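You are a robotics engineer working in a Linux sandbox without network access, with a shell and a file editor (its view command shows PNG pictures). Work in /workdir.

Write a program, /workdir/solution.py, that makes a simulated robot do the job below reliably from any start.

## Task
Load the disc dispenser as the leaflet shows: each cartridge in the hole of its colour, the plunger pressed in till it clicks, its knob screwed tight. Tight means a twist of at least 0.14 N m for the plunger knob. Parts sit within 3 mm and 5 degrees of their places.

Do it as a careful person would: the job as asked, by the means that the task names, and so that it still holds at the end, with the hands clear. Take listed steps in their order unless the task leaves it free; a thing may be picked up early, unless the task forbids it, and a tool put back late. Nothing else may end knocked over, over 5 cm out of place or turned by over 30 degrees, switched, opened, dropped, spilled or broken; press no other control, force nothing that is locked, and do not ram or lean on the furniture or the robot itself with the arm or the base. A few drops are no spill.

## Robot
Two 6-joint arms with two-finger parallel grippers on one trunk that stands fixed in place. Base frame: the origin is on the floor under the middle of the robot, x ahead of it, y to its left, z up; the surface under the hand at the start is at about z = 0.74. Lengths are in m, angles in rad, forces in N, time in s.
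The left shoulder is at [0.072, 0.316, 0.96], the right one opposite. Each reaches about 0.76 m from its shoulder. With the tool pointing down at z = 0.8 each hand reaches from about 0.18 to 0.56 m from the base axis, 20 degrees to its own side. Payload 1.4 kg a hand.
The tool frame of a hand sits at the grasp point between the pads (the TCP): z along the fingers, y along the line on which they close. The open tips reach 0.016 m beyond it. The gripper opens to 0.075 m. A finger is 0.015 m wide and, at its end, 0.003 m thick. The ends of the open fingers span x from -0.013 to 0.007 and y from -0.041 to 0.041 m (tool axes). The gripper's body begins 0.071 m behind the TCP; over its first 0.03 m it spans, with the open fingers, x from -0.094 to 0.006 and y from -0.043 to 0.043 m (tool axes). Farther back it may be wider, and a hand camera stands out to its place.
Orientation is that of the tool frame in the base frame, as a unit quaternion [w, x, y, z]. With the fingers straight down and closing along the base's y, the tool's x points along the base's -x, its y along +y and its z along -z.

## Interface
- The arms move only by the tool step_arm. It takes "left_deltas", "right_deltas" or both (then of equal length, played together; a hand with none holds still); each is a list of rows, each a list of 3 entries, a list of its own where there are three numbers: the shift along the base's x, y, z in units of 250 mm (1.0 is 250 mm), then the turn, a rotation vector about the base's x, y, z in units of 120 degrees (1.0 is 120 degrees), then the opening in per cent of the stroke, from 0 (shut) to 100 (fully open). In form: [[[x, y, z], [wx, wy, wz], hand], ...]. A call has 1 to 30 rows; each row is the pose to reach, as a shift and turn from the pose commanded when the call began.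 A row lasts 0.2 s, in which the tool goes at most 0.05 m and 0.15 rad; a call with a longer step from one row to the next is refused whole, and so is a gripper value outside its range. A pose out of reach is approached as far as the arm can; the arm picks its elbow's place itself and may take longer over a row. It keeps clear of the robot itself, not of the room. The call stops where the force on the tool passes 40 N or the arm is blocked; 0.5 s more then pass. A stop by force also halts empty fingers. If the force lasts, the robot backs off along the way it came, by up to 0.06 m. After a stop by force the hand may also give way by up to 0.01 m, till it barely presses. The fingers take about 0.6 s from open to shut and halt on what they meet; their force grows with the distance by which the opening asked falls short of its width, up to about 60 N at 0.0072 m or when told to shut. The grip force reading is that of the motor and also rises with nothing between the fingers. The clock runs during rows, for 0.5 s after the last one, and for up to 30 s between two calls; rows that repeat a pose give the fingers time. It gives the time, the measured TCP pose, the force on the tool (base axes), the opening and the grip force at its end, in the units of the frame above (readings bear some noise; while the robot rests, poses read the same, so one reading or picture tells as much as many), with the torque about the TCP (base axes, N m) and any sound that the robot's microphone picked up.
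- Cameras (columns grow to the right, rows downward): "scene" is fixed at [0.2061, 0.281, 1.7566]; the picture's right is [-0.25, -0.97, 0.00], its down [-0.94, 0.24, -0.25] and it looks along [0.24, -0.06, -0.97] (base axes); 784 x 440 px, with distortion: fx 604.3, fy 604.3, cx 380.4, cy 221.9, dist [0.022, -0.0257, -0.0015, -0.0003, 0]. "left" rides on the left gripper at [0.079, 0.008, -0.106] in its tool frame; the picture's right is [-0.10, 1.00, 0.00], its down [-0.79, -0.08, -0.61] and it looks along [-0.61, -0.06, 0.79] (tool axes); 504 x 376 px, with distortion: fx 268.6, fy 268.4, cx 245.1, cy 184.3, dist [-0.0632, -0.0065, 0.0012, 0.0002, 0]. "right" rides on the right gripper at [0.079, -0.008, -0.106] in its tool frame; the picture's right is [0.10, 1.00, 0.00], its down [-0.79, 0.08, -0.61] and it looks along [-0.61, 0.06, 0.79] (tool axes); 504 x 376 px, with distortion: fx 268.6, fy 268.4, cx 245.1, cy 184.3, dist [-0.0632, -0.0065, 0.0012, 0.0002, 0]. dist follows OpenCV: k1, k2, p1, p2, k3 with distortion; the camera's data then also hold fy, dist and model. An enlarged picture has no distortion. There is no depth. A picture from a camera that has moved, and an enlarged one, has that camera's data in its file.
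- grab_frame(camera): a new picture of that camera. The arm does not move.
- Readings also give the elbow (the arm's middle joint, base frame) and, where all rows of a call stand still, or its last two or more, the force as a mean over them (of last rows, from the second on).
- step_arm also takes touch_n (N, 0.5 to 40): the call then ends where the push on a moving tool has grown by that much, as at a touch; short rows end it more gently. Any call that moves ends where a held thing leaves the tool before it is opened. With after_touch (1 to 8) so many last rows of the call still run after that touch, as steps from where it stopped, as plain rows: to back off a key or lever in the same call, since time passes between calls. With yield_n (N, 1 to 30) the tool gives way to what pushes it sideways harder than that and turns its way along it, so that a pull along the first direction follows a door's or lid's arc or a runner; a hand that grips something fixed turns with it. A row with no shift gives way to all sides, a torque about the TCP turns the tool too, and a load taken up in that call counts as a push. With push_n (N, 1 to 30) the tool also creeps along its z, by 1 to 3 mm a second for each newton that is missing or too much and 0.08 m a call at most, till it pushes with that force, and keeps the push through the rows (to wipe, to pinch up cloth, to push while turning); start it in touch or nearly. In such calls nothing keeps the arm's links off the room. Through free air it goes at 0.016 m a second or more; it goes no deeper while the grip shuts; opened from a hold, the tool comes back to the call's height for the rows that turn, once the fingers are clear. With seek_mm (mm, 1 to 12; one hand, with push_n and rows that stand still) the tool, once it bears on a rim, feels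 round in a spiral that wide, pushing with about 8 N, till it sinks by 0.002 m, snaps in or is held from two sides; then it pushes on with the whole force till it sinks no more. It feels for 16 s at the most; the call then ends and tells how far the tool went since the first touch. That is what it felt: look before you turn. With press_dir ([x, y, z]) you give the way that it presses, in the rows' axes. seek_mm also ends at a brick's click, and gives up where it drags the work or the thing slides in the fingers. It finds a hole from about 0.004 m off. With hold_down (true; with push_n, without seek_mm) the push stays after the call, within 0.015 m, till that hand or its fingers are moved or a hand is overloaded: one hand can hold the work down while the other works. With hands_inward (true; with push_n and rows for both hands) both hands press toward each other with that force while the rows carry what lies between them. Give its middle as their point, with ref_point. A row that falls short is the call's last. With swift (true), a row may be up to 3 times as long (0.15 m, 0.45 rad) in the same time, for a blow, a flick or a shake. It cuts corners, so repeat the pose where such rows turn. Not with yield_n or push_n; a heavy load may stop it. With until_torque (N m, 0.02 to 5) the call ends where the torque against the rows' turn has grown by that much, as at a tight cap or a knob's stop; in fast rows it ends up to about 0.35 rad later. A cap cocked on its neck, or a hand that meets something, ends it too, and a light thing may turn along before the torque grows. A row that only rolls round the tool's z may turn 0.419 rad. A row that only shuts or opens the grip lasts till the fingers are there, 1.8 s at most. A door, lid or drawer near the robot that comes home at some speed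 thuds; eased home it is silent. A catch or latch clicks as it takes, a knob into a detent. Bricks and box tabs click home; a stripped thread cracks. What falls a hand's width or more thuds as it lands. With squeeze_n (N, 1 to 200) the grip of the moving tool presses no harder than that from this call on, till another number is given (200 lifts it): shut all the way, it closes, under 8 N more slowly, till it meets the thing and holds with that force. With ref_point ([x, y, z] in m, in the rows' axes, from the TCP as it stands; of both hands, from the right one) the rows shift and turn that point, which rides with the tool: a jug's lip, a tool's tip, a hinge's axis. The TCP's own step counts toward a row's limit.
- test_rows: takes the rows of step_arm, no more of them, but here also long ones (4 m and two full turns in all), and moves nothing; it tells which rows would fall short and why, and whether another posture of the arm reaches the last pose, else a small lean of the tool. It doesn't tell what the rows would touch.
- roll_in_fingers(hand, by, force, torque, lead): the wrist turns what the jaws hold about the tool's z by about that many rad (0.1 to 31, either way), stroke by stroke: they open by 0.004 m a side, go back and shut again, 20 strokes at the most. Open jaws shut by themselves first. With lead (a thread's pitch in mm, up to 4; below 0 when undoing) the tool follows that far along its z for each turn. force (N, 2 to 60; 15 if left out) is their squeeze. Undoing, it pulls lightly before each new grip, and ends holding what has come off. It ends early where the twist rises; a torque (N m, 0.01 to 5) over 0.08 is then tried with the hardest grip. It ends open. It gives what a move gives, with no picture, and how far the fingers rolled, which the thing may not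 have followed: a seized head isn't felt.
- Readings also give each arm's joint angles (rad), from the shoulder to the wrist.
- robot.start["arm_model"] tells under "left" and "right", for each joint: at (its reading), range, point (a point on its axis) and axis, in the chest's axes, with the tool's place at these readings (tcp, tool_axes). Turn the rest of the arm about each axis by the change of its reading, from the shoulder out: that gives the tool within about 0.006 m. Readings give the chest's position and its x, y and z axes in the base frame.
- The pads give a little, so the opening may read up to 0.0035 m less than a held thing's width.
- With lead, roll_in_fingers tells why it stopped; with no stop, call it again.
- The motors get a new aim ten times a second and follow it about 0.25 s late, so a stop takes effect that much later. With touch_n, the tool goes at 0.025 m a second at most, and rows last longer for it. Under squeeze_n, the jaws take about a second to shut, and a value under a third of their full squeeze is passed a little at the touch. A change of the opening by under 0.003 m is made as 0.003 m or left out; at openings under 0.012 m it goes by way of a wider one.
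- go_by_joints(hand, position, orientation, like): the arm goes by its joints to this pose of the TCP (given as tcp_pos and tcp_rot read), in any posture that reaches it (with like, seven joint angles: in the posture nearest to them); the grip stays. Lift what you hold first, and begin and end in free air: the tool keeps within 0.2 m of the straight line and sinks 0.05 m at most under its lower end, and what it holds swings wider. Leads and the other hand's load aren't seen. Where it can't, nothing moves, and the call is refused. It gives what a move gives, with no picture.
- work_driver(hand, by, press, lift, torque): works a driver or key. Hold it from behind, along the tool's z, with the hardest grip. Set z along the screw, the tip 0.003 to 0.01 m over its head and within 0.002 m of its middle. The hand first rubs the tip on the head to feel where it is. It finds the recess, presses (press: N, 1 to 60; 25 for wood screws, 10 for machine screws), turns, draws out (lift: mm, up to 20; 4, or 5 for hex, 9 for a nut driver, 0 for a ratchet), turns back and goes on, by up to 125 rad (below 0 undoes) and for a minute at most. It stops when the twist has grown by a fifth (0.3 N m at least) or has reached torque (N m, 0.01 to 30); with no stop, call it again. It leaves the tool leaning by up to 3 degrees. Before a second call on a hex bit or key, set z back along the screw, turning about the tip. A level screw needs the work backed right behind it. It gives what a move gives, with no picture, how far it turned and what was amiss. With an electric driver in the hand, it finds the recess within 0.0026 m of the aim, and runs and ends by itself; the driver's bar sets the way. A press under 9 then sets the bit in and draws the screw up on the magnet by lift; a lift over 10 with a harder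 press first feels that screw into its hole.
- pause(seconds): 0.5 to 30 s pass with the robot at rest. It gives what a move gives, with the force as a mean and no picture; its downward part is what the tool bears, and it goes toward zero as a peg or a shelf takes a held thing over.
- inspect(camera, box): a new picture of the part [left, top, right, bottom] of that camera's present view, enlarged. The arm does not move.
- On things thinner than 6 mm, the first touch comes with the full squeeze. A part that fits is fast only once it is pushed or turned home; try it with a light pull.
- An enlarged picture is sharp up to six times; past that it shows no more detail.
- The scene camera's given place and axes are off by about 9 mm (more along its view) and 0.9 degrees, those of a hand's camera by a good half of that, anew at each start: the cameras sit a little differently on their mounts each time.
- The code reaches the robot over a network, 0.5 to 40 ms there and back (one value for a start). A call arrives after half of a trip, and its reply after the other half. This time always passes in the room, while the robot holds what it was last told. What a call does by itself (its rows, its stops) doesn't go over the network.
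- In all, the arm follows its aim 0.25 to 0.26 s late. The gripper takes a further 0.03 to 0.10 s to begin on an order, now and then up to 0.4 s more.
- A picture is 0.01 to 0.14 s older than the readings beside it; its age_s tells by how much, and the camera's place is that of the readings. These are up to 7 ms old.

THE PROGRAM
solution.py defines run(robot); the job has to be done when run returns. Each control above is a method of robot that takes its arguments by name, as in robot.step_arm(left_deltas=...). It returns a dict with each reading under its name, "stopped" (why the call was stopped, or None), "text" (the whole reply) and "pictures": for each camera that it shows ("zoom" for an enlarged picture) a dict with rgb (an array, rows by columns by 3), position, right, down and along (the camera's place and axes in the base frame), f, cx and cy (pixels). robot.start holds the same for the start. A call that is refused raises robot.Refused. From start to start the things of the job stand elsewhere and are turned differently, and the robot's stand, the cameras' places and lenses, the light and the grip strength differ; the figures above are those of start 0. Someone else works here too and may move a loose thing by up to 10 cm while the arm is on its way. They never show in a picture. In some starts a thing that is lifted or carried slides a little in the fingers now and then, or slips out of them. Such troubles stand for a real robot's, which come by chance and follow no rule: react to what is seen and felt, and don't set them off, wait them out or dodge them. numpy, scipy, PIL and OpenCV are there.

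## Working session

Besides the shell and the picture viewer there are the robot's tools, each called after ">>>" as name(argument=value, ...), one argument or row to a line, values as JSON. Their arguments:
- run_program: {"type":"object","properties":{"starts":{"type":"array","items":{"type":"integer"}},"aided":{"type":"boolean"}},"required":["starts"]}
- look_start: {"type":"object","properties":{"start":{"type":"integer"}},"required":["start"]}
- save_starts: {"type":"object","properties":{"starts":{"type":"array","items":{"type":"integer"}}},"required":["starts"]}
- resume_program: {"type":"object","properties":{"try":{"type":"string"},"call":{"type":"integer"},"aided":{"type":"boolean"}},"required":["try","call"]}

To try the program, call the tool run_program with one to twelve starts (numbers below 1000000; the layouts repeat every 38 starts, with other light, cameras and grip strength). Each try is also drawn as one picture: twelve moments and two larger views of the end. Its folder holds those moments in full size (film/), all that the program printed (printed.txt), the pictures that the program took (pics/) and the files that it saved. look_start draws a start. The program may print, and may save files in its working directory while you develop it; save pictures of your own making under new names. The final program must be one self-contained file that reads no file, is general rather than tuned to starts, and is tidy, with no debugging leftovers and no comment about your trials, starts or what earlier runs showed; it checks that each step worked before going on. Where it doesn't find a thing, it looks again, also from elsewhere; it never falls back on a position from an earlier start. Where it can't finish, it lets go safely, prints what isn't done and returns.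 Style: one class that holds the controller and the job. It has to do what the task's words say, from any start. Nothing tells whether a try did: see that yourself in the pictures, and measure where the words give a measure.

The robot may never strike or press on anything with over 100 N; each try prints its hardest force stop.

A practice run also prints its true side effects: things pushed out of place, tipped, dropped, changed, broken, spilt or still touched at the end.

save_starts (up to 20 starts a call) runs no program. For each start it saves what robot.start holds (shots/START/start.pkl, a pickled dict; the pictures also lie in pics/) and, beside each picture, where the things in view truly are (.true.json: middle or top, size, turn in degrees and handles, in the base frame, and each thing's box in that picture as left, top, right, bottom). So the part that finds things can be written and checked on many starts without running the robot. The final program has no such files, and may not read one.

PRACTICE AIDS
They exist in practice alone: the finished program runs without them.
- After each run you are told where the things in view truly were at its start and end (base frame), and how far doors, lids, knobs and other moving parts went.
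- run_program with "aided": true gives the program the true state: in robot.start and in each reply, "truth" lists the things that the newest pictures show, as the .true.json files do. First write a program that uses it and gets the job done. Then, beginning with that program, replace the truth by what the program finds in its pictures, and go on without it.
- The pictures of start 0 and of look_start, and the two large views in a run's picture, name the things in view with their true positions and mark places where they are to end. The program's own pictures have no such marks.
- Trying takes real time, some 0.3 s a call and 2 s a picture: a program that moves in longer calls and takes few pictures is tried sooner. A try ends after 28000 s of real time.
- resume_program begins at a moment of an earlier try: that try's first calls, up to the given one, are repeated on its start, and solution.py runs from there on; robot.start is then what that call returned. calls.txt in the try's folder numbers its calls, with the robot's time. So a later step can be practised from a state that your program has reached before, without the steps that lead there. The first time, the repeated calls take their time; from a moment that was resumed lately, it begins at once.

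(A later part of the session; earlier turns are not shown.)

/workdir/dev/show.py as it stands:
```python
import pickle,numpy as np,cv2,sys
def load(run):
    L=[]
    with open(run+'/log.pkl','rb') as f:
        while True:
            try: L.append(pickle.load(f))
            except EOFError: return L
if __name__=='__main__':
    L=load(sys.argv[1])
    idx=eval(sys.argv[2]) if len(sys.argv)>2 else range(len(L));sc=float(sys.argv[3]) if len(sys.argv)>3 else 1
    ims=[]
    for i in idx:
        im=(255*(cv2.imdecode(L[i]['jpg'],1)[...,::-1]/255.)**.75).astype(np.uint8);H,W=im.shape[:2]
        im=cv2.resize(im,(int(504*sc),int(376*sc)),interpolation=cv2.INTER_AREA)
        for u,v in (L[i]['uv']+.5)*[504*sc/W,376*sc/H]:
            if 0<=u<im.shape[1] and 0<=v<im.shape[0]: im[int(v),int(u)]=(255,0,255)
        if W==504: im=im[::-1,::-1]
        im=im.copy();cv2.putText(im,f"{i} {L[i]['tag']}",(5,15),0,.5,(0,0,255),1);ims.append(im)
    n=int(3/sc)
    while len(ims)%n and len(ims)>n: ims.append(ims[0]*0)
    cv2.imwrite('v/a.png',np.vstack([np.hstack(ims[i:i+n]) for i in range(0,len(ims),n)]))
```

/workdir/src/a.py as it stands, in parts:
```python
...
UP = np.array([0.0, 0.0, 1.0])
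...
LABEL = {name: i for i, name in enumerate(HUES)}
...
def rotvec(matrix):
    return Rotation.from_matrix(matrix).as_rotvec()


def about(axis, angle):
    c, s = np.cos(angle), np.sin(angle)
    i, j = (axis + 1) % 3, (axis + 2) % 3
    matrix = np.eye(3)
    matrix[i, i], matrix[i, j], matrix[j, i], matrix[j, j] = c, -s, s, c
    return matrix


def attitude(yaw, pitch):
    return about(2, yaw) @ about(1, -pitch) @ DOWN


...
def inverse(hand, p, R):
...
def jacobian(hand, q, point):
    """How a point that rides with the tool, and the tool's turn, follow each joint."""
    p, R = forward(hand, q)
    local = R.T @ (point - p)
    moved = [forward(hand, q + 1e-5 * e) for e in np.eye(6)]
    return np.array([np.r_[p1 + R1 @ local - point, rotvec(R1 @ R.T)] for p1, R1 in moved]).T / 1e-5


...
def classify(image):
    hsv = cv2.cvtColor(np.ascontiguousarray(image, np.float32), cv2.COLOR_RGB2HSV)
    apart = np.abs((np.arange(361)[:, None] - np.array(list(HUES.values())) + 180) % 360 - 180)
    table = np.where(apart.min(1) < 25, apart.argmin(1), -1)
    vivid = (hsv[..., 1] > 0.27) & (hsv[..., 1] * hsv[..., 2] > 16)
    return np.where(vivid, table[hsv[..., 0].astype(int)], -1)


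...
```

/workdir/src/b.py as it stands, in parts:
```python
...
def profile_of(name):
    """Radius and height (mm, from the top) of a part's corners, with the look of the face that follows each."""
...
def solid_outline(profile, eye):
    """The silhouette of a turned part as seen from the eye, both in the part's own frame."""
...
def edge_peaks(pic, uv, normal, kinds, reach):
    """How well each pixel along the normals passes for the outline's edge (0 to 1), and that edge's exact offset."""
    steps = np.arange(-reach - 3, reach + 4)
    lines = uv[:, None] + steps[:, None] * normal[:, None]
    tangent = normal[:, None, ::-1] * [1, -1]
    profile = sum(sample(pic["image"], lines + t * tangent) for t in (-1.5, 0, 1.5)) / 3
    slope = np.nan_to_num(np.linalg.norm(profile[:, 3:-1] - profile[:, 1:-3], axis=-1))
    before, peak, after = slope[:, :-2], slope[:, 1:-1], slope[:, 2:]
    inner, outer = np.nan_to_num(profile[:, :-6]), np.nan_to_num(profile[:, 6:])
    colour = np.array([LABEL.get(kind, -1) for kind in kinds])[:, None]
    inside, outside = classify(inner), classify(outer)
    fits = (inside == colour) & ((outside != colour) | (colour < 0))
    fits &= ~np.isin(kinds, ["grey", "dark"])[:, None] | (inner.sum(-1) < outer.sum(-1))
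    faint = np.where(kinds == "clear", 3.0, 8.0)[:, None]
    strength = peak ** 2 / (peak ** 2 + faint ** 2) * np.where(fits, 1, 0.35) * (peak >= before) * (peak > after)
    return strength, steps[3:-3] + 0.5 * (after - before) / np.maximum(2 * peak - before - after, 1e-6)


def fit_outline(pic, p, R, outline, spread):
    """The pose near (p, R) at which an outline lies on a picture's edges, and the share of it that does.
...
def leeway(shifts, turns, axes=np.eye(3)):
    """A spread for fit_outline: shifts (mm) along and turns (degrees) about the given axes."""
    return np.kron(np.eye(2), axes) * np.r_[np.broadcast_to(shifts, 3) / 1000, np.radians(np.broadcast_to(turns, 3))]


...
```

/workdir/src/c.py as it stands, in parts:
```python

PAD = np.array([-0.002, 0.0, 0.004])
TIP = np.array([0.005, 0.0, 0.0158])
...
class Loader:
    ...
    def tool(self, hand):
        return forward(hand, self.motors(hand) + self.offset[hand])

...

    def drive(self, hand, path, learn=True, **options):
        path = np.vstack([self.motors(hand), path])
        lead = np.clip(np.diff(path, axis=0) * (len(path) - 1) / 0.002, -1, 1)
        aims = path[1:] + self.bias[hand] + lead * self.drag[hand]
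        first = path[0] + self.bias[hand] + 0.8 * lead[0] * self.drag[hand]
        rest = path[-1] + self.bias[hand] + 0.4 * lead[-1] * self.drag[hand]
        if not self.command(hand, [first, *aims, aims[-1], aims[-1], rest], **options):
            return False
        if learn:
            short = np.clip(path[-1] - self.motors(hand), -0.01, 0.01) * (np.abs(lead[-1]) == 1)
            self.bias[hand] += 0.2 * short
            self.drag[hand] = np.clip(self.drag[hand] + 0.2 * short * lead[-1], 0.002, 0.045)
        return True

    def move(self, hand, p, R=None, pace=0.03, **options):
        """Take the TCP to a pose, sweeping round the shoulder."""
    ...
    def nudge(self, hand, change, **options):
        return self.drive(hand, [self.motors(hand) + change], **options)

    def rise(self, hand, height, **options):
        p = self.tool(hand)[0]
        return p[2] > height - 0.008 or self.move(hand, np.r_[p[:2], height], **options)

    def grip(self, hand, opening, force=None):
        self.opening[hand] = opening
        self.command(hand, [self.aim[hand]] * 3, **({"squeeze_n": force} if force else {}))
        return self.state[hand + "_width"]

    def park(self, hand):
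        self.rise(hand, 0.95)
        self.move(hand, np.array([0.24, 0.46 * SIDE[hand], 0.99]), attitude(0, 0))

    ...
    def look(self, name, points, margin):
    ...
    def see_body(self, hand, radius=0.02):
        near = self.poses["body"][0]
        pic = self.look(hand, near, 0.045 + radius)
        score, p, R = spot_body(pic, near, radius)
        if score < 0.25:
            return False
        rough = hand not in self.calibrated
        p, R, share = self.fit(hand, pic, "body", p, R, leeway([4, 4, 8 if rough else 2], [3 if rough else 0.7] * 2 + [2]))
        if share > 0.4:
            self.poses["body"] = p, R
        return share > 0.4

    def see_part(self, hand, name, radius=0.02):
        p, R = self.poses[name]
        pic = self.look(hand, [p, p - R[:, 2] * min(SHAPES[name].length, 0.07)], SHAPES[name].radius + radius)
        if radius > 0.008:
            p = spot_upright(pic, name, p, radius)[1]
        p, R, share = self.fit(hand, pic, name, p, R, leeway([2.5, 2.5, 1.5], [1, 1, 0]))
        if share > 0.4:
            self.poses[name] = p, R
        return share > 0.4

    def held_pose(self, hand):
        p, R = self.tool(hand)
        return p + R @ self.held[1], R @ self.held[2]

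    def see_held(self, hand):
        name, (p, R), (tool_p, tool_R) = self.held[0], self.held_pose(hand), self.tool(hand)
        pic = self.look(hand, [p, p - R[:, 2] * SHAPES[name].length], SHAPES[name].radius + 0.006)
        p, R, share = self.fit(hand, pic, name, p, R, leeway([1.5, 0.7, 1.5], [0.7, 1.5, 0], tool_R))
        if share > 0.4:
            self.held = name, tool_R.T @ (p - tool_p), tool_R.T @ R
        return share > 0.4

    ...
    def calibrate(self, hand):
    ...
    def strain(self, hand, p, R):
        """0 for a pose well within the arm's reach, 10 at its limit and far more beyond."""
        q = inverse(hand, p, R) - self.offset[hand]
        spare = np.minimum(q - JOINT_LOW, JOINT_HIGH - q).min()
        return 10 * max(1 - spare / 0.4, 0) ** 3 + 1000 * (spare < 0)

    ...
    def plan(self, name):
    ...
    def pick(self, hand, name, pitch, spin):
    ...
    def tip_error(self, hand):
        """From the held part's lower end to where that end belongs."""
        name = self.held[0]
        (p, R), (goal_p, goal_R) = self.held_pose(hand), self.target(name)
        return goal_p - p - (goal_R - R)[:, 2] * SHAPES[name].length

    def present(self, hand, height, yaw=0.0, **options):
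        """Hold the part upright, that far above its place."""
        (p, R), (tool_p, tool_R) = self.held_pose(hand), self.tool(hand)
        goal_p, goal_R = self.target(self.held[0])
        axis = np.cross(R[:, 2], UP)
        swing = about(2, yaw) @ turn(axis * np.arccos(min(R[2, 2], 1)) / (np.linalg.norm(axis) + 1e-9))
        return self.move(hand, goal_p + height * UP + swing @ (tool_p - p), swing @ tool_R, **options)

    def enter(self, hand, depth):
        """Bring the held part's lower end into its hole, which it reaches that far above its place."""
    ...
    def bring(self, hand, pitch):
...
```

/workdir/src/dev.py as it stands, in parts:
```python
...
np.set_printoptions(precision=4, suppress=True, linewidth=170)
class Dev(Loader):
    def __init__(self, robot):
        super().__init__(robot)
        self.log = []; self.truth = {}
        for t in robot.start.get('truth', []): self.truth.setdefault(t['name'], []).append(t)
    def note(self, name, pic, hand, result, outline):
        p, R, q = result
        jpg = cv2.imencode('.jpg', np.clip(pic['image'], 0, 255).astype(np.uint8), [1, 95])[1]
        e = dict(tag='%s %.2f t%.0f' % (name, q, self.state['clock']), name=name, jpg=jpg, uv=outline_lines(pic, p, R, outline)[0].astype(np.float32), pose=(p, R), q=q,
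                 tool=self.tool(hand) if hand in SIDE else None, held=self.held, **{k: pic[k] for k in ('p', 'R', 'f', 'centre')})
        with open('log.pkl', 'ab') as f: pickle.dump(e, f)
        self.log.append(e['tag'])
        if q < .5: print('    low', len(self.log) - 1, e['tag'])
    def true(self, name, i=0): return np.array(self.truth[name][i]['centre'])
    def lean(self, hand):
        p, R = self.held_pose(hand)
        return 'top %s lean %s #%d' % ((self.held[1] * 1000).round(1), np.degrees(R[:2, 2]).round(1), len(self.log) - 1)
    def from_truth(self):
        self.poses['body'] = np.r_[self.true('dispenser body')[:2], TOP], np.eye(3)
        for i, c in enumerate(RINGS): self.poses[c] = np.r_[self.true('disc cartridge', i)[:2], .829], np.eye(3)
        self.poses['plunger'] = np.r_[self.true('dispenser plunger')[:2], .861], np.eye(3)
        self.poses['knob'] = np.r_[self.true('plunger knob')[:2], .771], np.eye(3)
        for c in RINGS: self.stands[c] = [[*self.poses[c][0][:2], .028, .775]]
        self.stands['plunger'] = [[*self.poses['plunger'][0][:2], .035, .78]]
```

```bash
cd /workdir; head -22 runs/014_start33/printed.txt | cut -c1-900; python3 dev/show.py runs/014_start33 "[6,9,11,26,34,39,45,47,48]" 1; python3 - <<'E'
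import re
print(open('runs/014_start33/calls.txt').read()[-1500:])
E
```

```text
plunger plan 1.0 right [25. 19.]
cal right 5 [-0.   0.6 -0.2  1.6 -2.   1.1] [ 0.1 -0.   0. ] [ 0.59  0.41 -0.05] res 1.8 0.64
  pick 0.055 [ -1.2  -4.6 -56.7]
  pick 0.028 [  2.3  -1.  -26.1]
  pick 0 [-0.8 -0.1  0.7]
  width 0.0206 top [-11.9   0.1 -16.2] lean [2.  0.9] #8
  lifted top [-12.2   0.1 -15.6] lean [2.2 0.9] #9
  over top [-11.1   0.  -16.2] lean [0.5 0.2] #11
  trim [ 0.3 -0.6 -5.6] 1.7
  trim [-2.6 -3.  -6.3] 2.4
  trim [-1.4  0.4 -5.7] 1.4
  trim [-3.2 -1.  -6.1] 1.9
  trim [ 0.2 -1.1 -5.6] 1.4
  trim [-0.5 -1.5 -5.7] 0.9
  trim [-1.1 -0.8 -5.7] 0.3
  entered [1.6 1.5 2.9] top [-11.4  -0.  -16.2] lean [1.1 1.2] #20
  in 0.03 [  0.9   0.9 -25.1] top [-11.9   0.1 -16. ] lean [0.6 0.6] #22 [5.5, 5.3, 0.9]
  in 0.015 [  0.5   0.6 -11.2] top [-12.2   0.1 -15.7] lean [0.4 0.3] #24 [3.0, 2.5, -0.9]
  in 0.005 [  0.3   0.4 -10.3] top [-12.5   0.1 -15.6] lean [0.2 0.2] #26 [1.8, 2.2, 1.0]
{'stopped': None, 'clock': 57.9, 'right_tcp_pos': [0.4292, 0.0065, 0.8875], 'right_tcp_rot': [0.233, -0.316, 0.914, 0.102], 'right_wrist_force': [1.8, 2.2, 1.0], 'right_moment': [-0.25, 0.36, -0.02], 'right_width': 0.0206, 'right_finger_force': 55.6, 'right_joint angles': [0.679, 0.545, 0.0, 1.536, 0.546, 1.538, 0.023], 'right_elbow': [0.1821, -0.2009, 1.186], 'chest position': [-0.0, 0.0, 0.9599], 'chest axes': [[1.0, 0.0, 0.0], [0.0, 1.0, 0.0], [0.0, 0.0, 1.0]], "right joints allow a turn about the tool's z of": [2.094, -2.094], 'right_mean force': [-0.15, 0.47, 0.96]}
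F 4 [ 4.4   3.8   4.8  -0.29  0.33 -0.03] K [-379.9  120.9  200.2   45.8    8.    23.2] [  0.5   0.6 -10.2] top [-13.    0.1 -15.2] lean [0.7 0.6] #28 []
F 8 [ 0.    0.5   7.   -0.12  0.18 -0.01] K [90.1 71.9 68.5  7.2 95.5 25.6] [  0.7   0.7 -10.1] top [-13.3   0.1 -15. ] lean [1.  0.9] #30 []
nspect
14 18.4 s step_arm
15 18.4 s inspect
16 18.5 s inspect
17 21.5 s step_arm
18 23.5 s step_arm
19 23.5 s inspect
20 25.5 s step_arm
21 25.5 s inspect
22 27.5 s step_arm
23 27.5 s inspect
24 29.0 s step_arm
25 29.0 s inspect
26 31.6 s step_arm
27 31.6 s inspect
28 34.0 s step_arm
29 36.7 s step_arm
30 36.8 s inspect
31 36.9 s inspect
32 39.5 s step_arm
33 39.5 s inspect
34 41.2 s step_arm
35 41.2 s inspect
36 42.8 s step_arm
37 42.9 s inspect
38 44.5 s step_arm
39 44.5 s inspect
40 46.2 s step_arm
41 46.2 s inspect
42 47.8 s step_arm
43 47.8 s inspect
44 49.5 s step_arm
45 49.5 s inspect
46 51.1 s step_arm
47 51.1 s inspect
48 51.3 s inspect
49 53.5 s step_arm
50 53.5 s inspect
51 53.6 s inspect
52 55.8 s step_arm
53 55.8 s inspect
54 55.9 s inspect
55 57.9 s step_arm
56 57.9 s inspect
57 58.0 s inspect
58 59.5 s step_arm
59 59.5 s inspect
60 59.6 s inspect
61 61.0 s step_arm
62 61.0 s inspect
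63 61.1 s inspect
64 62.6 s step_arm
65 62.6 s inspect
66 62.7 s inspect
67 64.1 s step_arm
68 64.1 s inspect
69 64.2 s inspect
70 65.6 s step_arm
71 65.6 s inspect
72 65.8 s inspect
73 67.2 s step_arm
74 67.2 s inspect
75 67.3 s inspect
76 68.7 s step_arm
77 68.7 s inspect
78 68.8 s inspect
79 70.2 s step_arm
80 70.2 s inspect
81 70.4 s inspect
82 71.4 s step_arm
83 71.4 s inspect
84 71.5 s inspect
85 72.7 s step_arm
86 74.5 s step_arm
87 74.5 s inspect
88 76.7 s step_arm
89 76.7 s inspect
90 80.6 s step_arm
91 83.3 s step_arm
92 83.4 s inspect
93 85.2 s step_arm
94 85.2 s inspect
```

View /workdir/v/a.png

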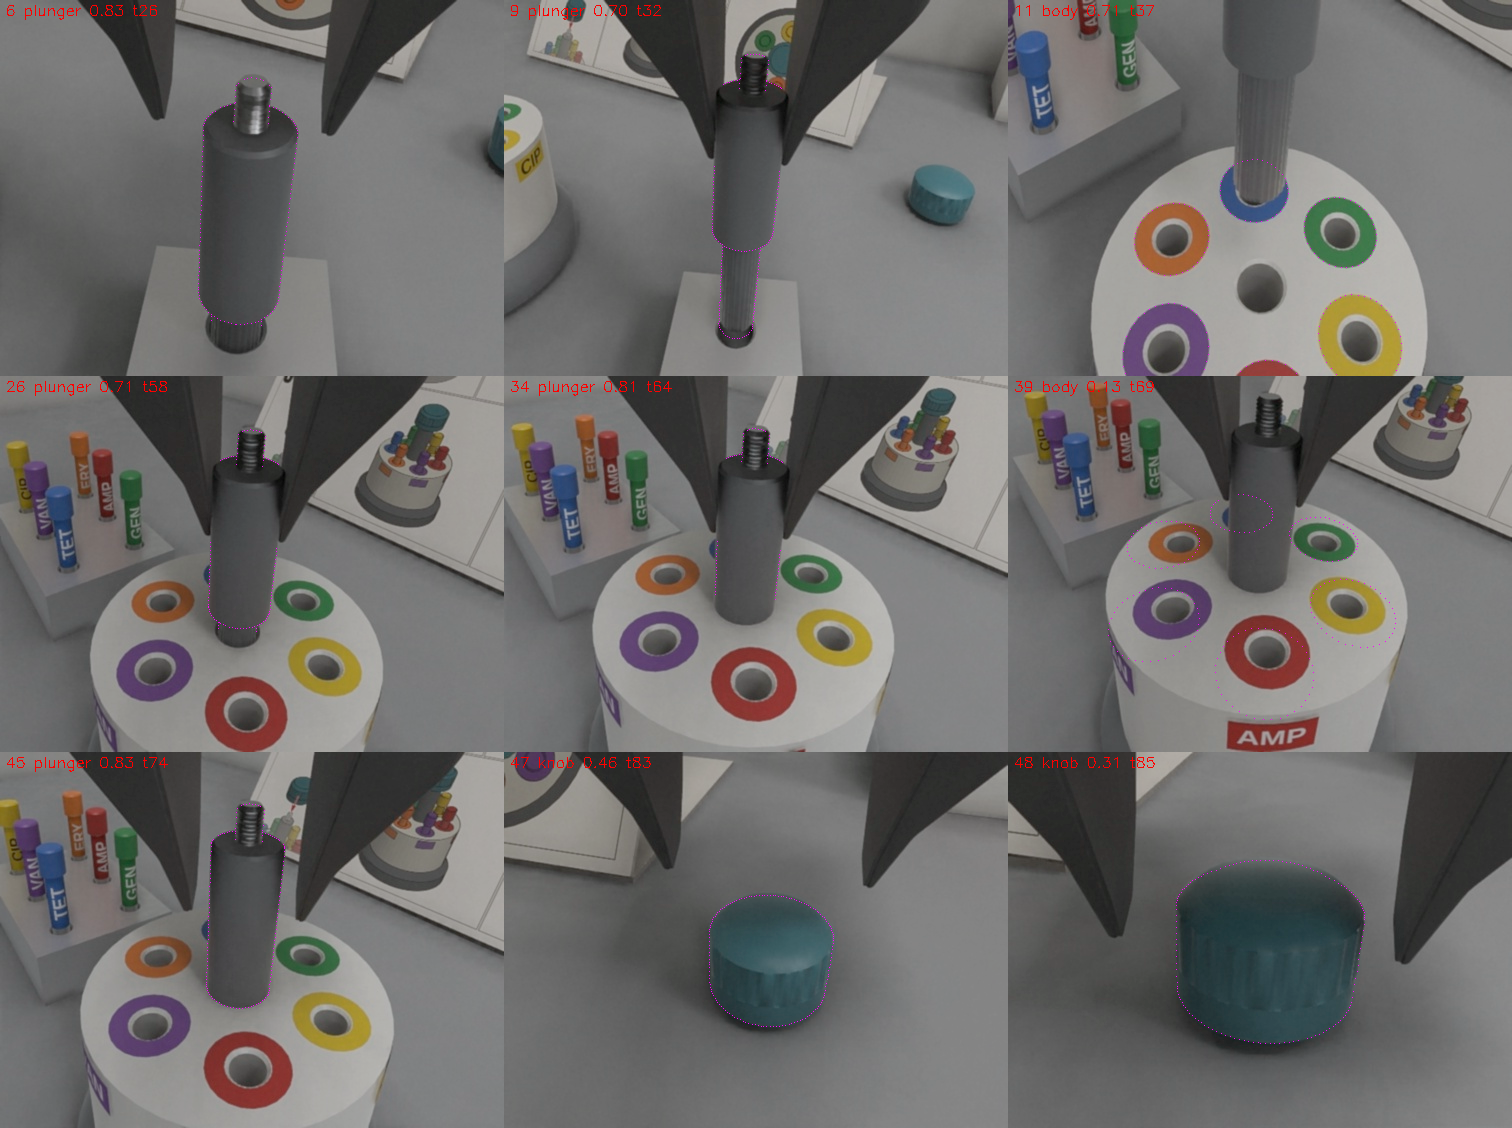

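```bash
cd /workdir; python3 - <<'E'
s=open('src/dev.py').read()
s=s.replace('''class Dev(Loader):
    def __init__(self, robot):
        super().__init__(robot)
''','''class Tap:
    def __init__(self, robot):
        self.r, self.start, self.Refused, self.n = robot, robot.start, robot.Refused, 0
    def __getattr__(self, name):
        def call(**kw):
            r = getattr(self.r, name)(**kw); self.n += 1
            with open('texts.txt', 'a') as f: f.write('## %d %s %s\\n%s\\n' % (self.n, name, {k: (len(v) if k.endswith('deltas') else v) for k, v in kw.items()}, r['text']))
            odd = {k: v for k, v in r.items() if not k.startswith(('left', 'right', 'chest', 'clock', 'text', 'pictures', 'truth', 'stopped'))}
            if odd: print('    reply', self.n, odd)
            return r
        return call
class Dev(Loader):
    def __init__(self, robot):
        super().__init__(Tap(robot))
''')
open('src/dev.py','w').write(s)
s=open('src/b.py').read()
s=s.replace('''    faint = np.where(kinds == "clear", 3.0, 8.0)[:, None]''','''    faint = np.where(np.isin(kinds, ["clear", "teal"]), 3.0, 8.0)[:, None]''')
open('src/b.py','w').write(s)
s=open('src/a.py').read()
s=s.replace('''    vivid = (hsv[..., 1] > 0.27) & (hsv[..., 1] * hsv[..., 2] > 16)
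    return np.where(vivid, table[hsv[..., 0].astype(int)], -1)''','''    label = table[hsv[..., 0].astype(int)]
    vividness = np.minimum(hsv[..., 1] / 0.27, hsv[..., 1] * hsv[..., 2] / 16)
    return np.where(vividness > np.where(label == LABEL["teal"], 0.6, 1), label, -1)''')
open('src/a.py','w').write(s)
s=open('src/c.py').read()
s=s.replace("> 0.4:\n            self.poses[name]","> 0.3:\n            self.poses[name]").replace("        if share > 0.4:\n            self.held","        if share > 0.3:\n            self.held")
s=s.replace("            self.poses[name] = p, R\n        return share > 0.4","            self.poses[name] = p, R\n        return share > 0.3")
s=s.replace("tool_R.T @ R\n        return share > 0.4","tool_R.T @ R\n        return share > 0.3")
s=s.replace("def drive(self, hand, path, learn=True, **options):","def drive(self, hand, path, learn=True, push=0, **options):")
s=s.replace('''        aims = path[1:] + self.bias[hand] + lead * self.drag[hand]
        first = path[0] + self.bias[hand] + 0.8 * lead[0] * self.drag[hand]
        rest = path[-1] + self.bias[hand] + 0.4 * lead[-1] * self.drag[hand]
''','''        centres = path + self.bias[hand]
        if push:
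            centres -= [push * jacobian(hand, q, self.held_pose(hand)[0])[2] / STIFFNESS for q in path + self.offset[hand]]
        aims = centres[1:] + lead * self.drag[hand]
        first = centres[0] + 0.8 * lead[0] * self.drag[hand]
        rest = centres[-1] + 0.4 * lead[-1] * self.drag[hand]
''')
s=s.replace("PAD = np","STIFFNESS = np.array([80.0, 80.0, 80.0, 10.0, 10.0, 10.0])\nPAD = np")
s+='''
    def swivel(self, hand, centre, angle, sink=0.0, step=0.1, **options):
        """Turn the hand about the upright through a point."""
        p, R = self.tool(hand)
        shares = np.linspace(0, 1, int(abs(angle) / step) + 3)[1:]
        path = [inverse(hand, centre + about(2, s * angle) @ (p - centre) - s * sink * UP, about(2, s * angle) @ R)
                - self.offset[hand] for s in shares]
        return self.drive(hand, path, learn=False, **options)

    def swivel_room(self, hand, centre, way):
        p, R = self.tool(hand)
        for angle in np.arange(0.05, 3.2, 0.05):
            if self.strain(hand, centre + about(2, way * angle) @ (p - centre), about(2, way * angle) @ R) > 6:
                break
        return angle - 0.05
'''
open('src/c.py','w').write(s)
E
cat > dev/e9.py <<'E'
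def run(robot):
    x = Dev(robot); x.from_truth(); name = 'plunger'
    cost, hand, pitch, spin = x.plan(name); print(name, 'plan', round(cost, 1), hand, np.degrees([pitch, spin]).round())
    other = 'left' if hand == 'right' else 'right'
    x.park(other)
    x.calibrate(hand)
    if not x.pick(hand, name, pitch, spin): return
    x.bring(hand, pitch)
    if not x.enter(hand, .05): return
    x.present(hand, .008, pace=.006, learn=False)
    for F in range(8, 25, 4):
        x.nudge(hand, np.zeros(6), push=F, learn=False); print('F', F, x.robot.n, x.tool(hand)[0], x.state[hand + '_wrist_force'])
    x.nudge(hand, np.zeros(6))
    x.grip(hand, .034); x.see_held(hand); x.see_body(hand); print('  free', (x.tip_error(hand) * 1000).round(1), x.lean(hand))
    x.poses[name] = x.held_pose(hand); x.held = None
    x.rise(hand, .95); x.see_part(hand, name, .008)
    name = 'knob'
    cost, hand, pitch, spin = x.plan(name); print(name, 'plan', round(cost, 1), hand, np.degrees([pitch, spin]).round())
    if not x.pick(hand, name, pitch, spin): return
    x.bring(hand, pitch)
    B = x.poses['body'][0]
    x.move(other, np.array([.36, B[1] + .22, .95]), attitude(-1.2, .9))
    def side(tag):
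        pic = x.look(other, B + [0, 0, .085], .04); x.note('plunger', pic, other, (B + UP, np.eye(3), 1), body_outline); print('  side', tag, len(x.log) - 1)
    side('over')
    x.present(hand, .0); x.see_body(hand)
    x.present(hand, .016)
    for _ in range(6):
        x.see_body(hand); p, R = x.held_pose(hand); e = x.tip_error(hand); print('  trim', (e * 1000).round(1))
        if np.linalg.norm(e[:2]) < .0008: break
E
python3 - <<'E'
s=open('/workdir/dev/e9.py').read()
s=s[:s.index("    x.present(hand, .0); x.see_body")]
s+='''    centre = x.held_pose(hand)[0]; x.swivel(hand, centre, min(x.swivel_room(hand, centre, 1), 1.2)); x.see_body(hand)
    x.enter(hand, .011); side('entered')
    for i in range(14):
        centre = x.held_pose(hand)[0]; a = min(x.swivel_room(hand, centre, -1), 2.6); R0 = x.tool(hand)[1]
        ok = x.swivel(hand, centre, -a, sink=a / 6.28 * .00125, push=3, until_torque=.3)
        done = -rotvec(x.tool(hand)[1] @ R0.T)[2]; m = x.state[hand + '_moment']
        x.grip(hand, .052); x.see_held(hand); x.see_body(hand); bR = x.poses['body'][1]
        print('stroke', i, round(a, 2), round(done, 2), m, (x.tip_error(hand) * 1000).round(1), x.lean(hand), 'yaw %.1f' % np.degrees(np.arctan2(bR[1, 0], bR[0, 0])))
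        if i % 3 == 0 or not ok: side(i)
        if not ok: break
        centre = x.held_pose(hand)[0]; x.poses['knob'] = centre, np.eye(3); held = x.held; x.held = None
        x.swivel(hand, centre, min(x.swivel_room(hand, centre, 1), 2.6), step=.13); x.see_part(hand, 'knob', .008)
        (p, R), (tp, TR) = x.poses['knob'], x.tool(hand)
        want = p - TR @ held[1] * 0 - UP * .015 - TR @ PAD
        if np.linalg.norm(want - tp) > .002: x.move(hand, want); x.see_part(hand, 'knob', .008); (p, R), (tp, TR) = x.poses['knob'], x.tool(hand)
        x.grip(hand, 0, 10); x.held = 'knob', TR.T @ (p - tp) * [1, 0, 1], TR.T @ R
    x.grip(hand, .055); x.held = None; x.park(hand); side('end')
'''
open('/workdir/dev/e9.py','w').write(s)
E
cat src/a.py src/b.py src/c.py src/dev.py dev/e9.py > solution.py
```

```text
(no output)
```

>>> run_program(
  starts=[33],
  aided=true,
)

```text
start 33: the program ran to its end; ended at 308 s after 201 calls; force stops 0; side effects: none; picture: runs/015_start33/film.png
truly, at the start (base frame, m): dispenser body middle [0.431, 0.005, 0.782], turned -162.0 degrees; disc cartridge middle [0.482, 0.187, 0.787], turned -98.0 degrees; disc cartridge middle [0.443, 0.237, 0.787], turned -98.0 degrees; disc cartridge middle [0.476, 0.142, 0.787], turned -98.0 degrees; disc cartridge middle [0.431, 0.148, 0.787], turned -98.0 degrees; disc cartridge middle [0.488, 0.231, 0.787], turned -98.0 degrees; disc cartridge middle [0.437, 0.192, 0.787], turned -98.0 degrees; dispenser plunger middle [0.432, -0.171, 0.803], turned -70.0 degrees; plunger knob middle [0.612, -0.255, 0.755], turned -44.0 degrees; plunger block middle [0.432, -0.171, 0.76], turned -70.0 degrees; cartridge block middle [0.46, 0.189, 0.757], turned -98.0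 degrees
truly, at the end (base frame, m): dispenser body middle [0.414, -0.01, 0.782], turned 150.0 degrees; disc cartridge middle [0.482, 0.187, 0.787], turned -98.0 degrees; disc cartridge middle [0.443, 0.237, 0.787], turned -98.0 degrees; disc cartridge middle [0.476, 0.142, 0.787], turned -98.0 degrees; disc cartridge middle [0.431, 0.148, 0.787], turned -98.0 degrees; disc cartridge middle [0.488, 0.231, 0.787], turned -98.0 degrees; disc cartridge middle [0.437, 0.192, 0.787], turned -98.0 degrees; dispenser plunger middle [0.414, -0.01, 0.833], turned -97.0 degrees; plunger knob middle [0.414, -0.01, 0.895], turned 11.0 degrees; cartridge block middle [0.46, 0.189, 0.757], turned -98.0 degrees; plunger block middle [0.432, -0.171, 0.76], turned -70.0 degrees
07
    reply 146 {'2.01 times; it has an f, cx and cy of its own': ''}
stroke 5 2.6 2.59 [0.0, 0.19, 0.06] [ 0.3 -0.4 -2.9] top [ -9.1  -0.5 -10.1] lean [-0.9  0.8] #62 yaw -131.8
    reply 148 {'2.23 times; it has an f, cx and cy of its own': ''}
    reply 150 {'2.21 times; it has an f, cx and cy of its own': ''}
    reply 155 {'2.33 times; it has an f, cx and cy of its own': ''}
    low 65 knob 0.50 t225
    reply 156 {'2.04 times; it has an f, cx and cy of its own': ''}
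stroke 6 2.6 2.6 [0.01, 0.06, 0.06] [ 0.2 -0.3 -1.7] top [-8.8 -0.7 -8.6] lean [ 0.2 -0.5] #66 yaw -131.8
    reply 157 {'6.34 times; it has an f, cx and cy of its own': ''}
  side 6 67
    reply 159 {'2.24 times; it has an f, cx and cy of its own': ''}
    reply 161 {'2.19 times; it has an f, cx and cy of its own': ''}
    reply 166 {'2.31 times; it has an f, cx and cy of its own': ''}
    reply 167 {'1.96 times; it has an f, cx and cy of its own': ''}
stroke 7 2.6 2.6 [-0.08, 0.1, 0.06] [ 0.2 -0.3 -1.8] top [-10.4  -0.6 -11.5] lean [-0.9  1. ] #71 yaw -132.0
    reply 169 {'2.23 times; it has an f, cx and cy of its own': ''}
    reply 174 {'2.37 times; it has an f, cx and cy of its own': ''}
    reply 175 {'2.02 times; it has an f, cx and cy of its own': ''}
stroke 8 2.6 2.6 [-0.06, 0.15, 0.07] [ 0.2 -0.3 -0.9] top [-8.9 -0.5 -7.7] lean [-0.2  0.2] #74 yaw -131.9
    reply 177 {'2.30 times; it has an f, cx and cy of its own': ''}
    reply 179 {'2.23 times; it has an f, cx and cy of its own': ''}
    reply 184 {'2.37 times; it has an f, cx and cy of its own': ''}
    reply 185 {'1.97 times; it has an f, cx and cy of its own': ''}
stroke 9 2.6 2.58 [0.22, -0.2, 0.27] [ 0.1 -0.  -0.2] top [ -6.4  -2.  -10.2] lean [0.3 0.2] #78 yaw -143.6
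    reply 186 {'6.24 times; it has an f, cx and cy of its own': ''}
  side 9 79
    reply 188 {'2.22 times; it has an f, cx and cy of its own': ''}
    reply 190 {'2.23 times; it has an f, cx and cy of its own': ''}
STOP stopped in row 13 (right hand): the held thing left the tool; the commanded pose is now the measured one
    reply 195 {'2.36 times; it has an f, cx and cy of its own': ''}
    low 82 knob 0.09 t300
    reply 196 {'1.88 times; it has an f, cx and cy of its own': ''}
stroke 10 2.55 2.56 [-0.06, 0.05, 0.03] [-20.3  14.8  -4.5] top [-7.8 -0.  -8.9] lean [-2.1  6.8] #83 yaw -179.6
    reply 197 {'6.24 times; it has an f, cx and cy of its own': ''}
  side 10 84
    reply 201 {'6.24 times; it has an f, cx and cy of its own': ''}
  side end 85
```

```bash
cd /workdir; sed -i "s/'pictures', 'truth', 'stopped'))}/'pictures', 'truth', 'stopped')) and 'times' not in k}/" src/dev.py; grep -v "times;" runs/015_start33/printed.txt | cut -c1-200 | sed -n '12,60p'; grep -v -E "^(left|right|chest|clock)" runs/015_start33/texts.txt | grep -v "^##" | sed 's/[0-9.]* times/N times/' | sort | uniq -c | sort -rn | cut -c1-250| head; grep -n -i -B22 "click" runs/015_start33/texts.txt | grep -E "##|click"
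```

```text
  entered [1.1 0.4 2.7] top [-12.8   0.  -16.1] lean [1.  0.3] #16
F 8 42 [ 0.4276 -0.0027  0.878 ] [-0.2, 0.5, 3.3]
F 12 43 [ 0.4271 -0.0038  0.8723] [2.5, 1.7, 7.5]
    reply 44 {'heard': 'snap'}
F 16 44 [ 0.4251 -0.0043  0.8655] [1.8, 2.2, 11.3]
F 20 45 [ 0.4247 -0.0038  0.8644] [2.1, 2.1, 18.5]
F 24 46 [ 0.4228 -0.0054  0.8614] [-1.2, -0.4, 21.2]
  free [-3.  -2.4  1.8] top [-15.2   0.4 -18.1] lean [-1.1 -1. ] #18
knob plan 4.7 right [30.  5.]
  pick 0.055 [ -4.8  -7.3 -58.8]
  pick 0.028 [ -0.3  -1.9 -27.8]
    low 22 knob 0.43 t71
  pick 0 [-1.  -0.6  0.8]
  width 0.0391 top [ -8.8   0.2 -11.5] lean [-0.6  0.4] #23
  lifted top [ -9.1   0.2 -11. ] lean [0.3 0.3] #24
  over top [ -9.2   0.1 -10.9] lean [0.1 0.4] #26
  side over 27
  trim [-2.6  1.7 -5.6] 2.8
  trim [ 0.3  0.4 -6.5] 1.4
  trim [-2.9 -1.7 -8.7] 2.2
  trim [ 0.5  0.6 -8.4] 1.9
  trim [ -2.6  -1.4 -11.6] 1.5
  trim [  0.6   0.6 -11.3] 2.3
  trim [ -1.5  -0.7 -12.1] 0.3
  entered [-0.7  1.6  4.5] top [ -9.    0.4 -11.4] lean [1.3 0.2] #37
  side entered 38
stroke 0 2.6 2.59 [0.01, 0.07, 0.05] [ 0.6 -0.8 -5.6] top [ -9.    0.5 -11.2] lean [-0.9  0.1] #40 yaw -131.8
  side 0 41
stroke 1 2.6 2.59 [-0.12, 0.13, 0.07] [ 0.4 -0.5 -5. ] top [-8.2  0.2 -9.6] lean [-1.   0.5] #45 yaw -131.9
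stroke 2 2.6 2.59 [-0.01, 0.16, 0.09] [ 0.4 -0.3 -4.4] top [-11.5   0.9 -14.4] lean [-0.7  0.8] #49 yaw -131.8
stroke 3 2.6 2.59 [-0.13, 0.13, 0.04] [ 0.4 -0.4 -4. ] top [ -9.3  -0.1 -12.3] lean [-0.9  0.7] #53 yaw -131.9
  side 3 54
    low 57 knob 0.49 t188
stroke 4 2.6 2.59 [0.01, 0.05, 0.09] [ 0.4 -0.4 -3.5] top [ -9.1  -0.4 -11.4] lean [-0.8  0.8] #58 yaw -131.9
    low 61 knob 0.49 t207
stroke 5 2.6 2.59 [0.0, 0.19, 0.06] [ 0.3 -0.4 -2.9] top [ -9.1  -0.5 -10.1] lean [-0.9  0.8] #62 yaw -131.8
    low 65 knob 0.50 t225
stroke 6 2.6 2.6 [0.01, 0.06, 0.06] [ 0.2 -0.3 -1.7] top [-8.8 -0.7 -8.6] lean [ 0.2 -0.5] #66 yaw -131.8
  side 6 67
stroke 7 2.6 2.6 [-0.08, 0.1, 0.06] [ 0.2 -0.3 -1.8] top [-10.4  -0.6 -11.5] lean [-0.9  1. ] #71 yaw -132.0
stroke 8 2.6 2.6 [-0.06, 0.15, 0.07] [ 0.2 -0.3 -0.9] top [-8.9 -0.5 -7.7] lean [-0.2  0.2] #74 yaw -131.9
stroke 9 2.6 2.58 [0.22, -0.2, 0.27] [ 0.1 -0.  -0.2] top [ -6.4  -2.  -10.2] lean [0.3 0.2] #78 yaw -143.6
  side 9 79
STOP stopped in row 13 (right hand): the held thing left the tool; the commanded pose is now the measured one
    low 82 knob 0.09 t300
stroke 10 2.55 2.56 [-0.06, 0.05, 0.03] [-20.3  14.8  -4.5] top [-7.8 -0.  -8.9] lean [-2.1  6.8] #83 yaw -179.6
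  side 10 84
  side end 85
     91 N times; it has an f, cx and cy of its own
      1 stopped in row 13 (right hand): the held thing left the tool; the commanded pose is now the measured one
      1 heard: snap
```

```bash
cd /workdir; python3 dev/show.py runs/015_start33 "[27,38,41,67,79,85]" 1; grep -n -B22 -A2 "snap" runs/015_start33/texts.txt | cut -c1-200 | grep -v "^[0-9]*-left"
```

```text
493-clock: 51.9
503-right_tcp_pos: [0.4264, 0.0049, 0.8704]
504-right_tcp_rot: [0.215, -0.32, 0.917, 0.099]
505-right_wrist_force: [1.8, 2.2, 11.3]
506-right_mean force: [1.52, 2.61, 11.75]
507-right_moment: [-0.47, 0.22, -0.06]
508-right_width: 0.0206
509-right_finger_force: 55.7
510-right_joint angles: [0.679, 0.581, 0.0, 1.538, 0.545, 1.529, 0.016]
511-right_elbow: [0.189, -0.1959, 1.1811]
512-right joints allow a turn about the tool's z of: [2.094, -2.094]
513-chest position: [-0.0001, 0.0001, 0.9599]
514-chest axes: [[1.0, 0.0, 0.0001], [0.0, 1.0, -0.0001], [-0.0001, 0.0001, 1.0]]
515:heard: snap
516-## 45 step_arm {'right_deltas': 5}
517-clock: 53.4
```

View /workdir/v/a.png

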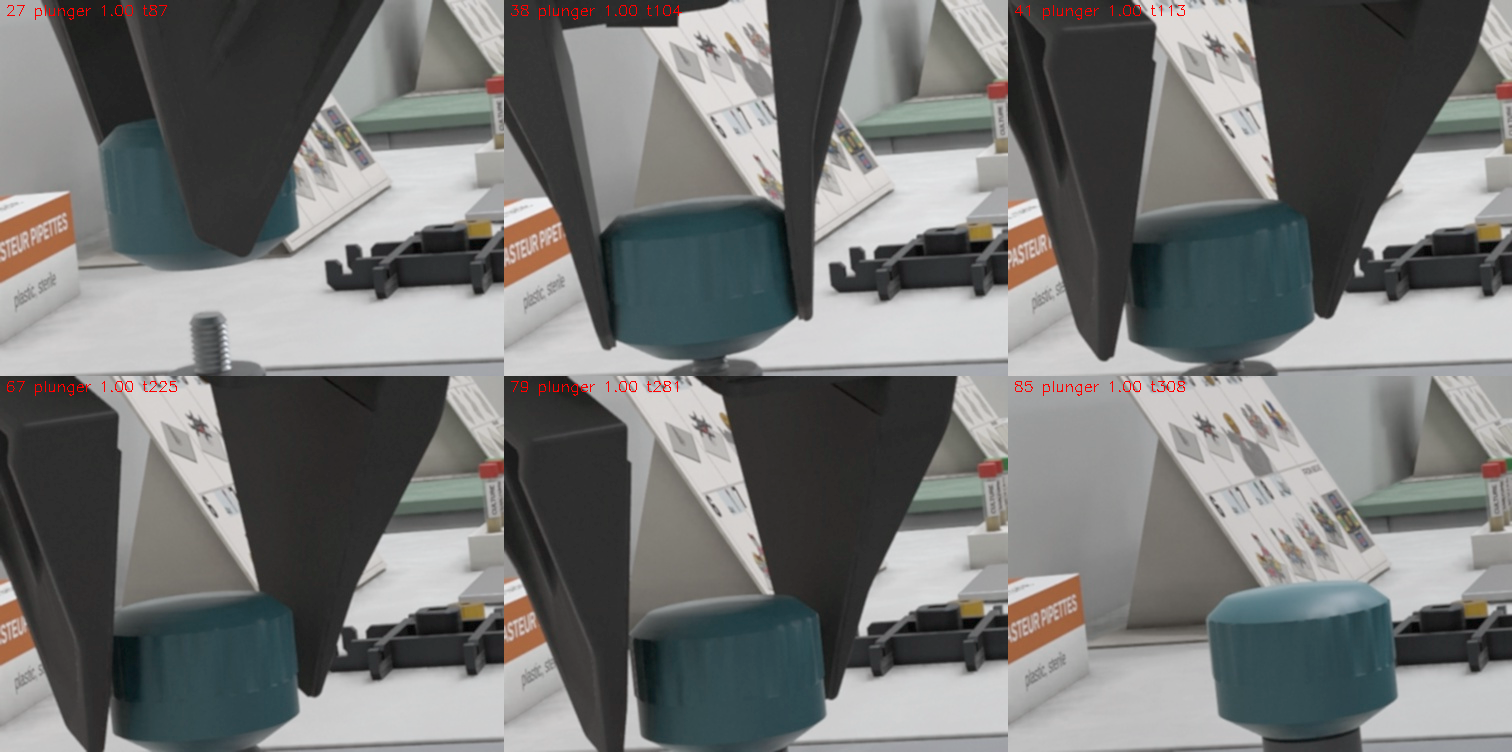

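```bash
cd /workdir; python3 - <<'E'
import sys; sys.path.insert(0,'dev')
from show import *
L=load('runs/015_start33')
ims=[]
for i,c in ((85,(504-294,376-283)),(27,(504-198,376-195))):
    im=cv2.imdecode(L[i]['jpg'],1)[...,::-1]
    roll=np.degrees(np.arctan2(L[i]['R'][2,0],L[i]['R'][2,1]))
    print(L[i]['p'],L[i]['f'],roll)
    M=cv2.getRotationMatrix2D(c,180-4.0,3.2); M[:,2]+=np.array([380,330])-c
    o=cv2.warpAffine((255*(im/255.)**.6).astype(np.uint8),M,(760,660),flags=cv2.INTER_CUBIC)
    for k in range(0,760,50): o[::8,k]=(0,0,255)
    for k in range(0,660,50): o[k,::8]=(0,0,255)
    ims.append(o)
cv2.imwrite('v/a.png',np.hstack(ims))
E
```

```text
[0.31852814 0.34584534 0.95120335] 1676.0 3.781080523512352
[0.31824128 0.34790528 0.952452  ] 1734.9 3.807891003044969
```

View /workdir/v/a.png

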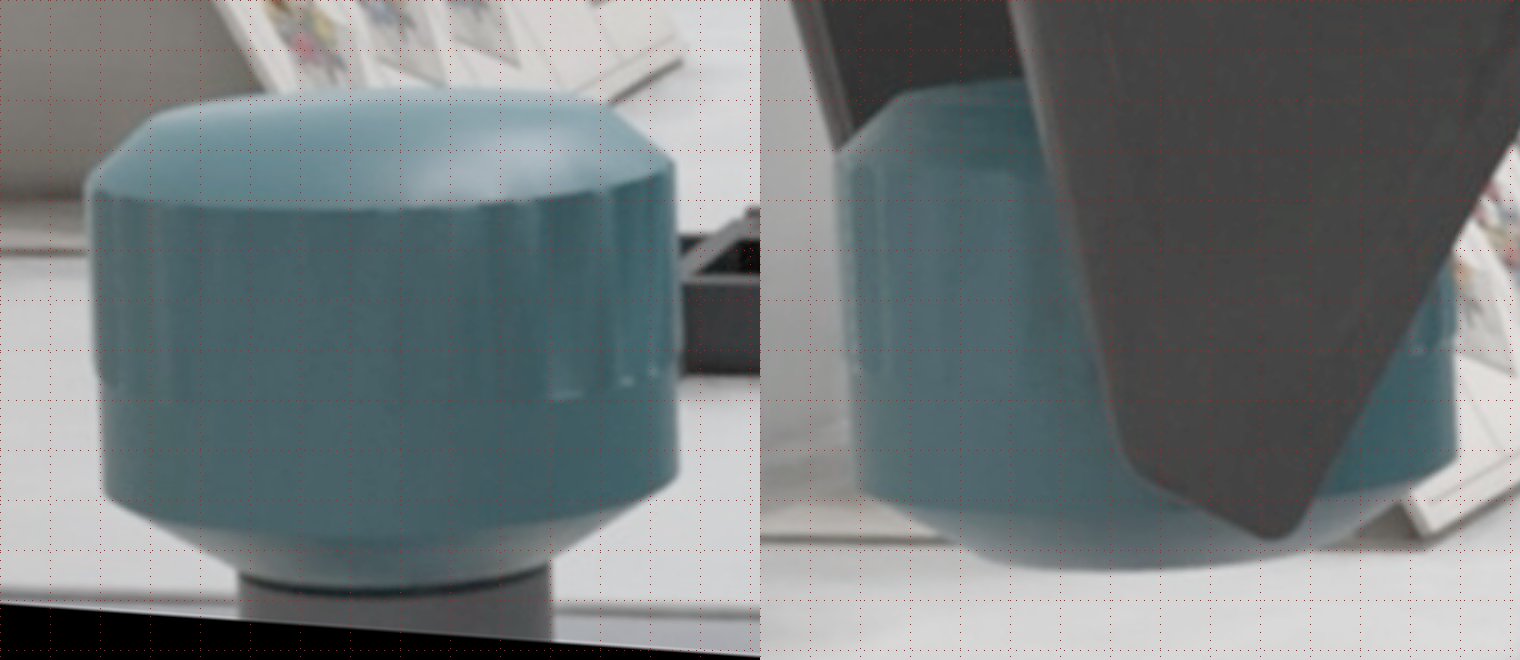

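```bash
cd /workdir; python3 - <<'E'
import json
for t in json.load(open('shots/0/pics/000_scene.true.json')) if isinstance(json.load(open('shots/0/pics/000_scene.true.json')),list) else json.load(open('shots/0/pics/000_scene.true.json')).get('things',[]): print(t)
E
cat > dev/t2.py <<'E'
import sys; sys.path.insert(0,'dev')
from show import load
exec(open('src/a.py').read());exec(open('src/b.py').read());exec(open('src/c.py').read())
np.set_printoptions(precision=4, suppress=True, linewidth=170)
L=load('runs/015_start33')
def prof(top,rk,dome): return [(0,0,'teal'),(8,-dome*.25,'teal'),(top,-dome,'teal'),(rk,-4.2,'teal'),(rk,-18,None),(20,-18,'teal'),(20,-25.8,'teal'),(11,-31,None),(0,-31,None)]
for top,rk,dome in [(None,0,0),(16,20.4,.01),(16,20.4,.5),(16,20.4,1),(16,20.1,.01),(15,20.4,.01),(17,20.4,.01)]:
    out=[]
    for i in (20,21,22,24,26,39,43,85):
        e=L[i]
        if e['name']!='knob': continue
        im=cv2.imdecode(e['jpg'],1).astype(np.float32); pic=dict(e,image=im)
        P=profile_of('knob') if top is None else prof(top,rk,dome)
        p,R,q=fit_outline(pic,*e['pose'],lambda eye:solid_outline(P,eye),leeway([2,2,2],[.5,.5,0]))
        out.append('%.2f %.1f'%(q,p[2]*1000))
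    print(top,rk,dome,out)
E
python3 dev/t2.py
```

```text
{'name': 'dispenser body', 'centre': [0.419, 0.122, 0.782], 'size': [0.12, 0.12, 0.085], 'yaw': 61.0, 'tilt': 0, 'foot_top_z': [0.74, 0.825], 'box': [409, 187, 480, 263]}
{'name': 'disc cartridge', 'centre': [0.522, 0.318, 0.787], 'size': [0.014, 0.014, 0.084], 'yaw': -100.0, 'tilt': 0, 'foot_top_z': [0.745, 0.829], 'box': [310, 184, 321, 200]}
{'name': 'disc cartridge', 'centre': [0.486, 0.371, 0.787], 'size': [0.014, 0.014, 0.084], 'yaw': -100.0, 'tilt': 0, 'foot_top_z': [0.745, 0.829], 'box': [283, 212, 296, 228]}
{'name': 'disc cartridge', 'centre': [0.514, 0.274, 0.787], 'size': [0.014, 0.014, 0.084], 'yaw': -100.0, 'tilt': 0, 'foot_top_z': [0.745, 0.829], 'box': [337, 181, 347, 199]}
{'name': 'disc cartridge', 'centre': [0.47, 0.282, 0.787], 'size': [0.014, 0.014, 0.084], 'yaw': -100.0, 'tilt': 0, 'foot_top_z': [0.745, 0.829], 'box': [339, 208, 349, 224]}
{'name': 'disc cartridge', 'centre': [0.53, 0.363, 0.787], 'size': [0.014, 0.014, 0.084], 'yaw': -100.0, 'tilt': 0, 'foot_top_z': [0.745, 0.829], 'box': [283, 185, 295, 202]}
{'name': 'disc cartridge', 'centre': [0.478, 0.327, 0.787], 'size': [0.014, 0.014, 0.084], 'yaw': -100.0, 'tilt': 0, 'foot_top_z': [0.745, 0.829], 'box': [312, 210, 322, 226]}
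{'name': 'dispenser plunger', 'centre': [0.506, -0.041, 0.803], 'size': [0.022, 0.022, 0.116], 'yaw': -74.0, 'tilt': 0, 'foot_top_z': [0.745, 0.861], 'box': [517, 131, 537, 158]}
{'name': 'plunger knob', 'centre': [0.602, -0.109, 0.755], 'size': [0.04, 0.04, 0.031], 'yaw': -24.0, 'tilt': 0, 'foot_top_z': [0.74, 0.771], 'box': [527, 88, 552, 113]}
{'name': 'plunger block', 'centre': [0.506, -0.041, 0.76], 'size': [0.055, 0.055, 0.04], 'yaw': -74.0, 'tilt': 0, 'foot_top_z': [0.74, 0.78], 'box': [496, 133, 544, 181]}
{'name': 'cartridge block', 'centre': [0.5, 0.322, 0.757], 'size': [0.13, 0.085, 0.035], 'yaw': -100.0, 'tilt': 0, 'foot_top_z': [0.74, 0.775], 'box': [279, 183, 359, 241]}
None 0 0 ['0.78 770.7', '0.53 770.8', '0.41 771.6', '0.49 810.7', '0.50 916.8', '0.60 916.5']
16 20.4 0.01 ['0.61 766.6', '0.46 767.5', '0.35 768.0', '0.37 808.9', '0.37 914.6', '0.49 913.8']
16 20.4 0.5 ['0.63 767.3', '0.43 767.7', '0.35 768.5', '0.44 807.9', '0.43 913.9', '0.49 914.2']
16 20.4 1 ['0.59 767.0', '0.43 767.6', '0.34 769.1', '0.41 808.6', '0.41 914.5', '0.50 914.2']
16 20.1 0.01 ['0.61 767.0', '0.43 767.9', '0.35 770.6', '0.40 808.9', '0.38 914.8', '0.48 915.2']
15 20.4 0.01 ['0.59 767.0', '0.41 767.8', '0.36 768.5', '0.44 807.9', '0.43 913.8', '0.50 914.2']
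17 20.4 0.01 ['0.61 765.5', '0.41 767.5', '0.30 769.3', '0.37 808.7', '0.37 914.3', '0.46 914.4']
```

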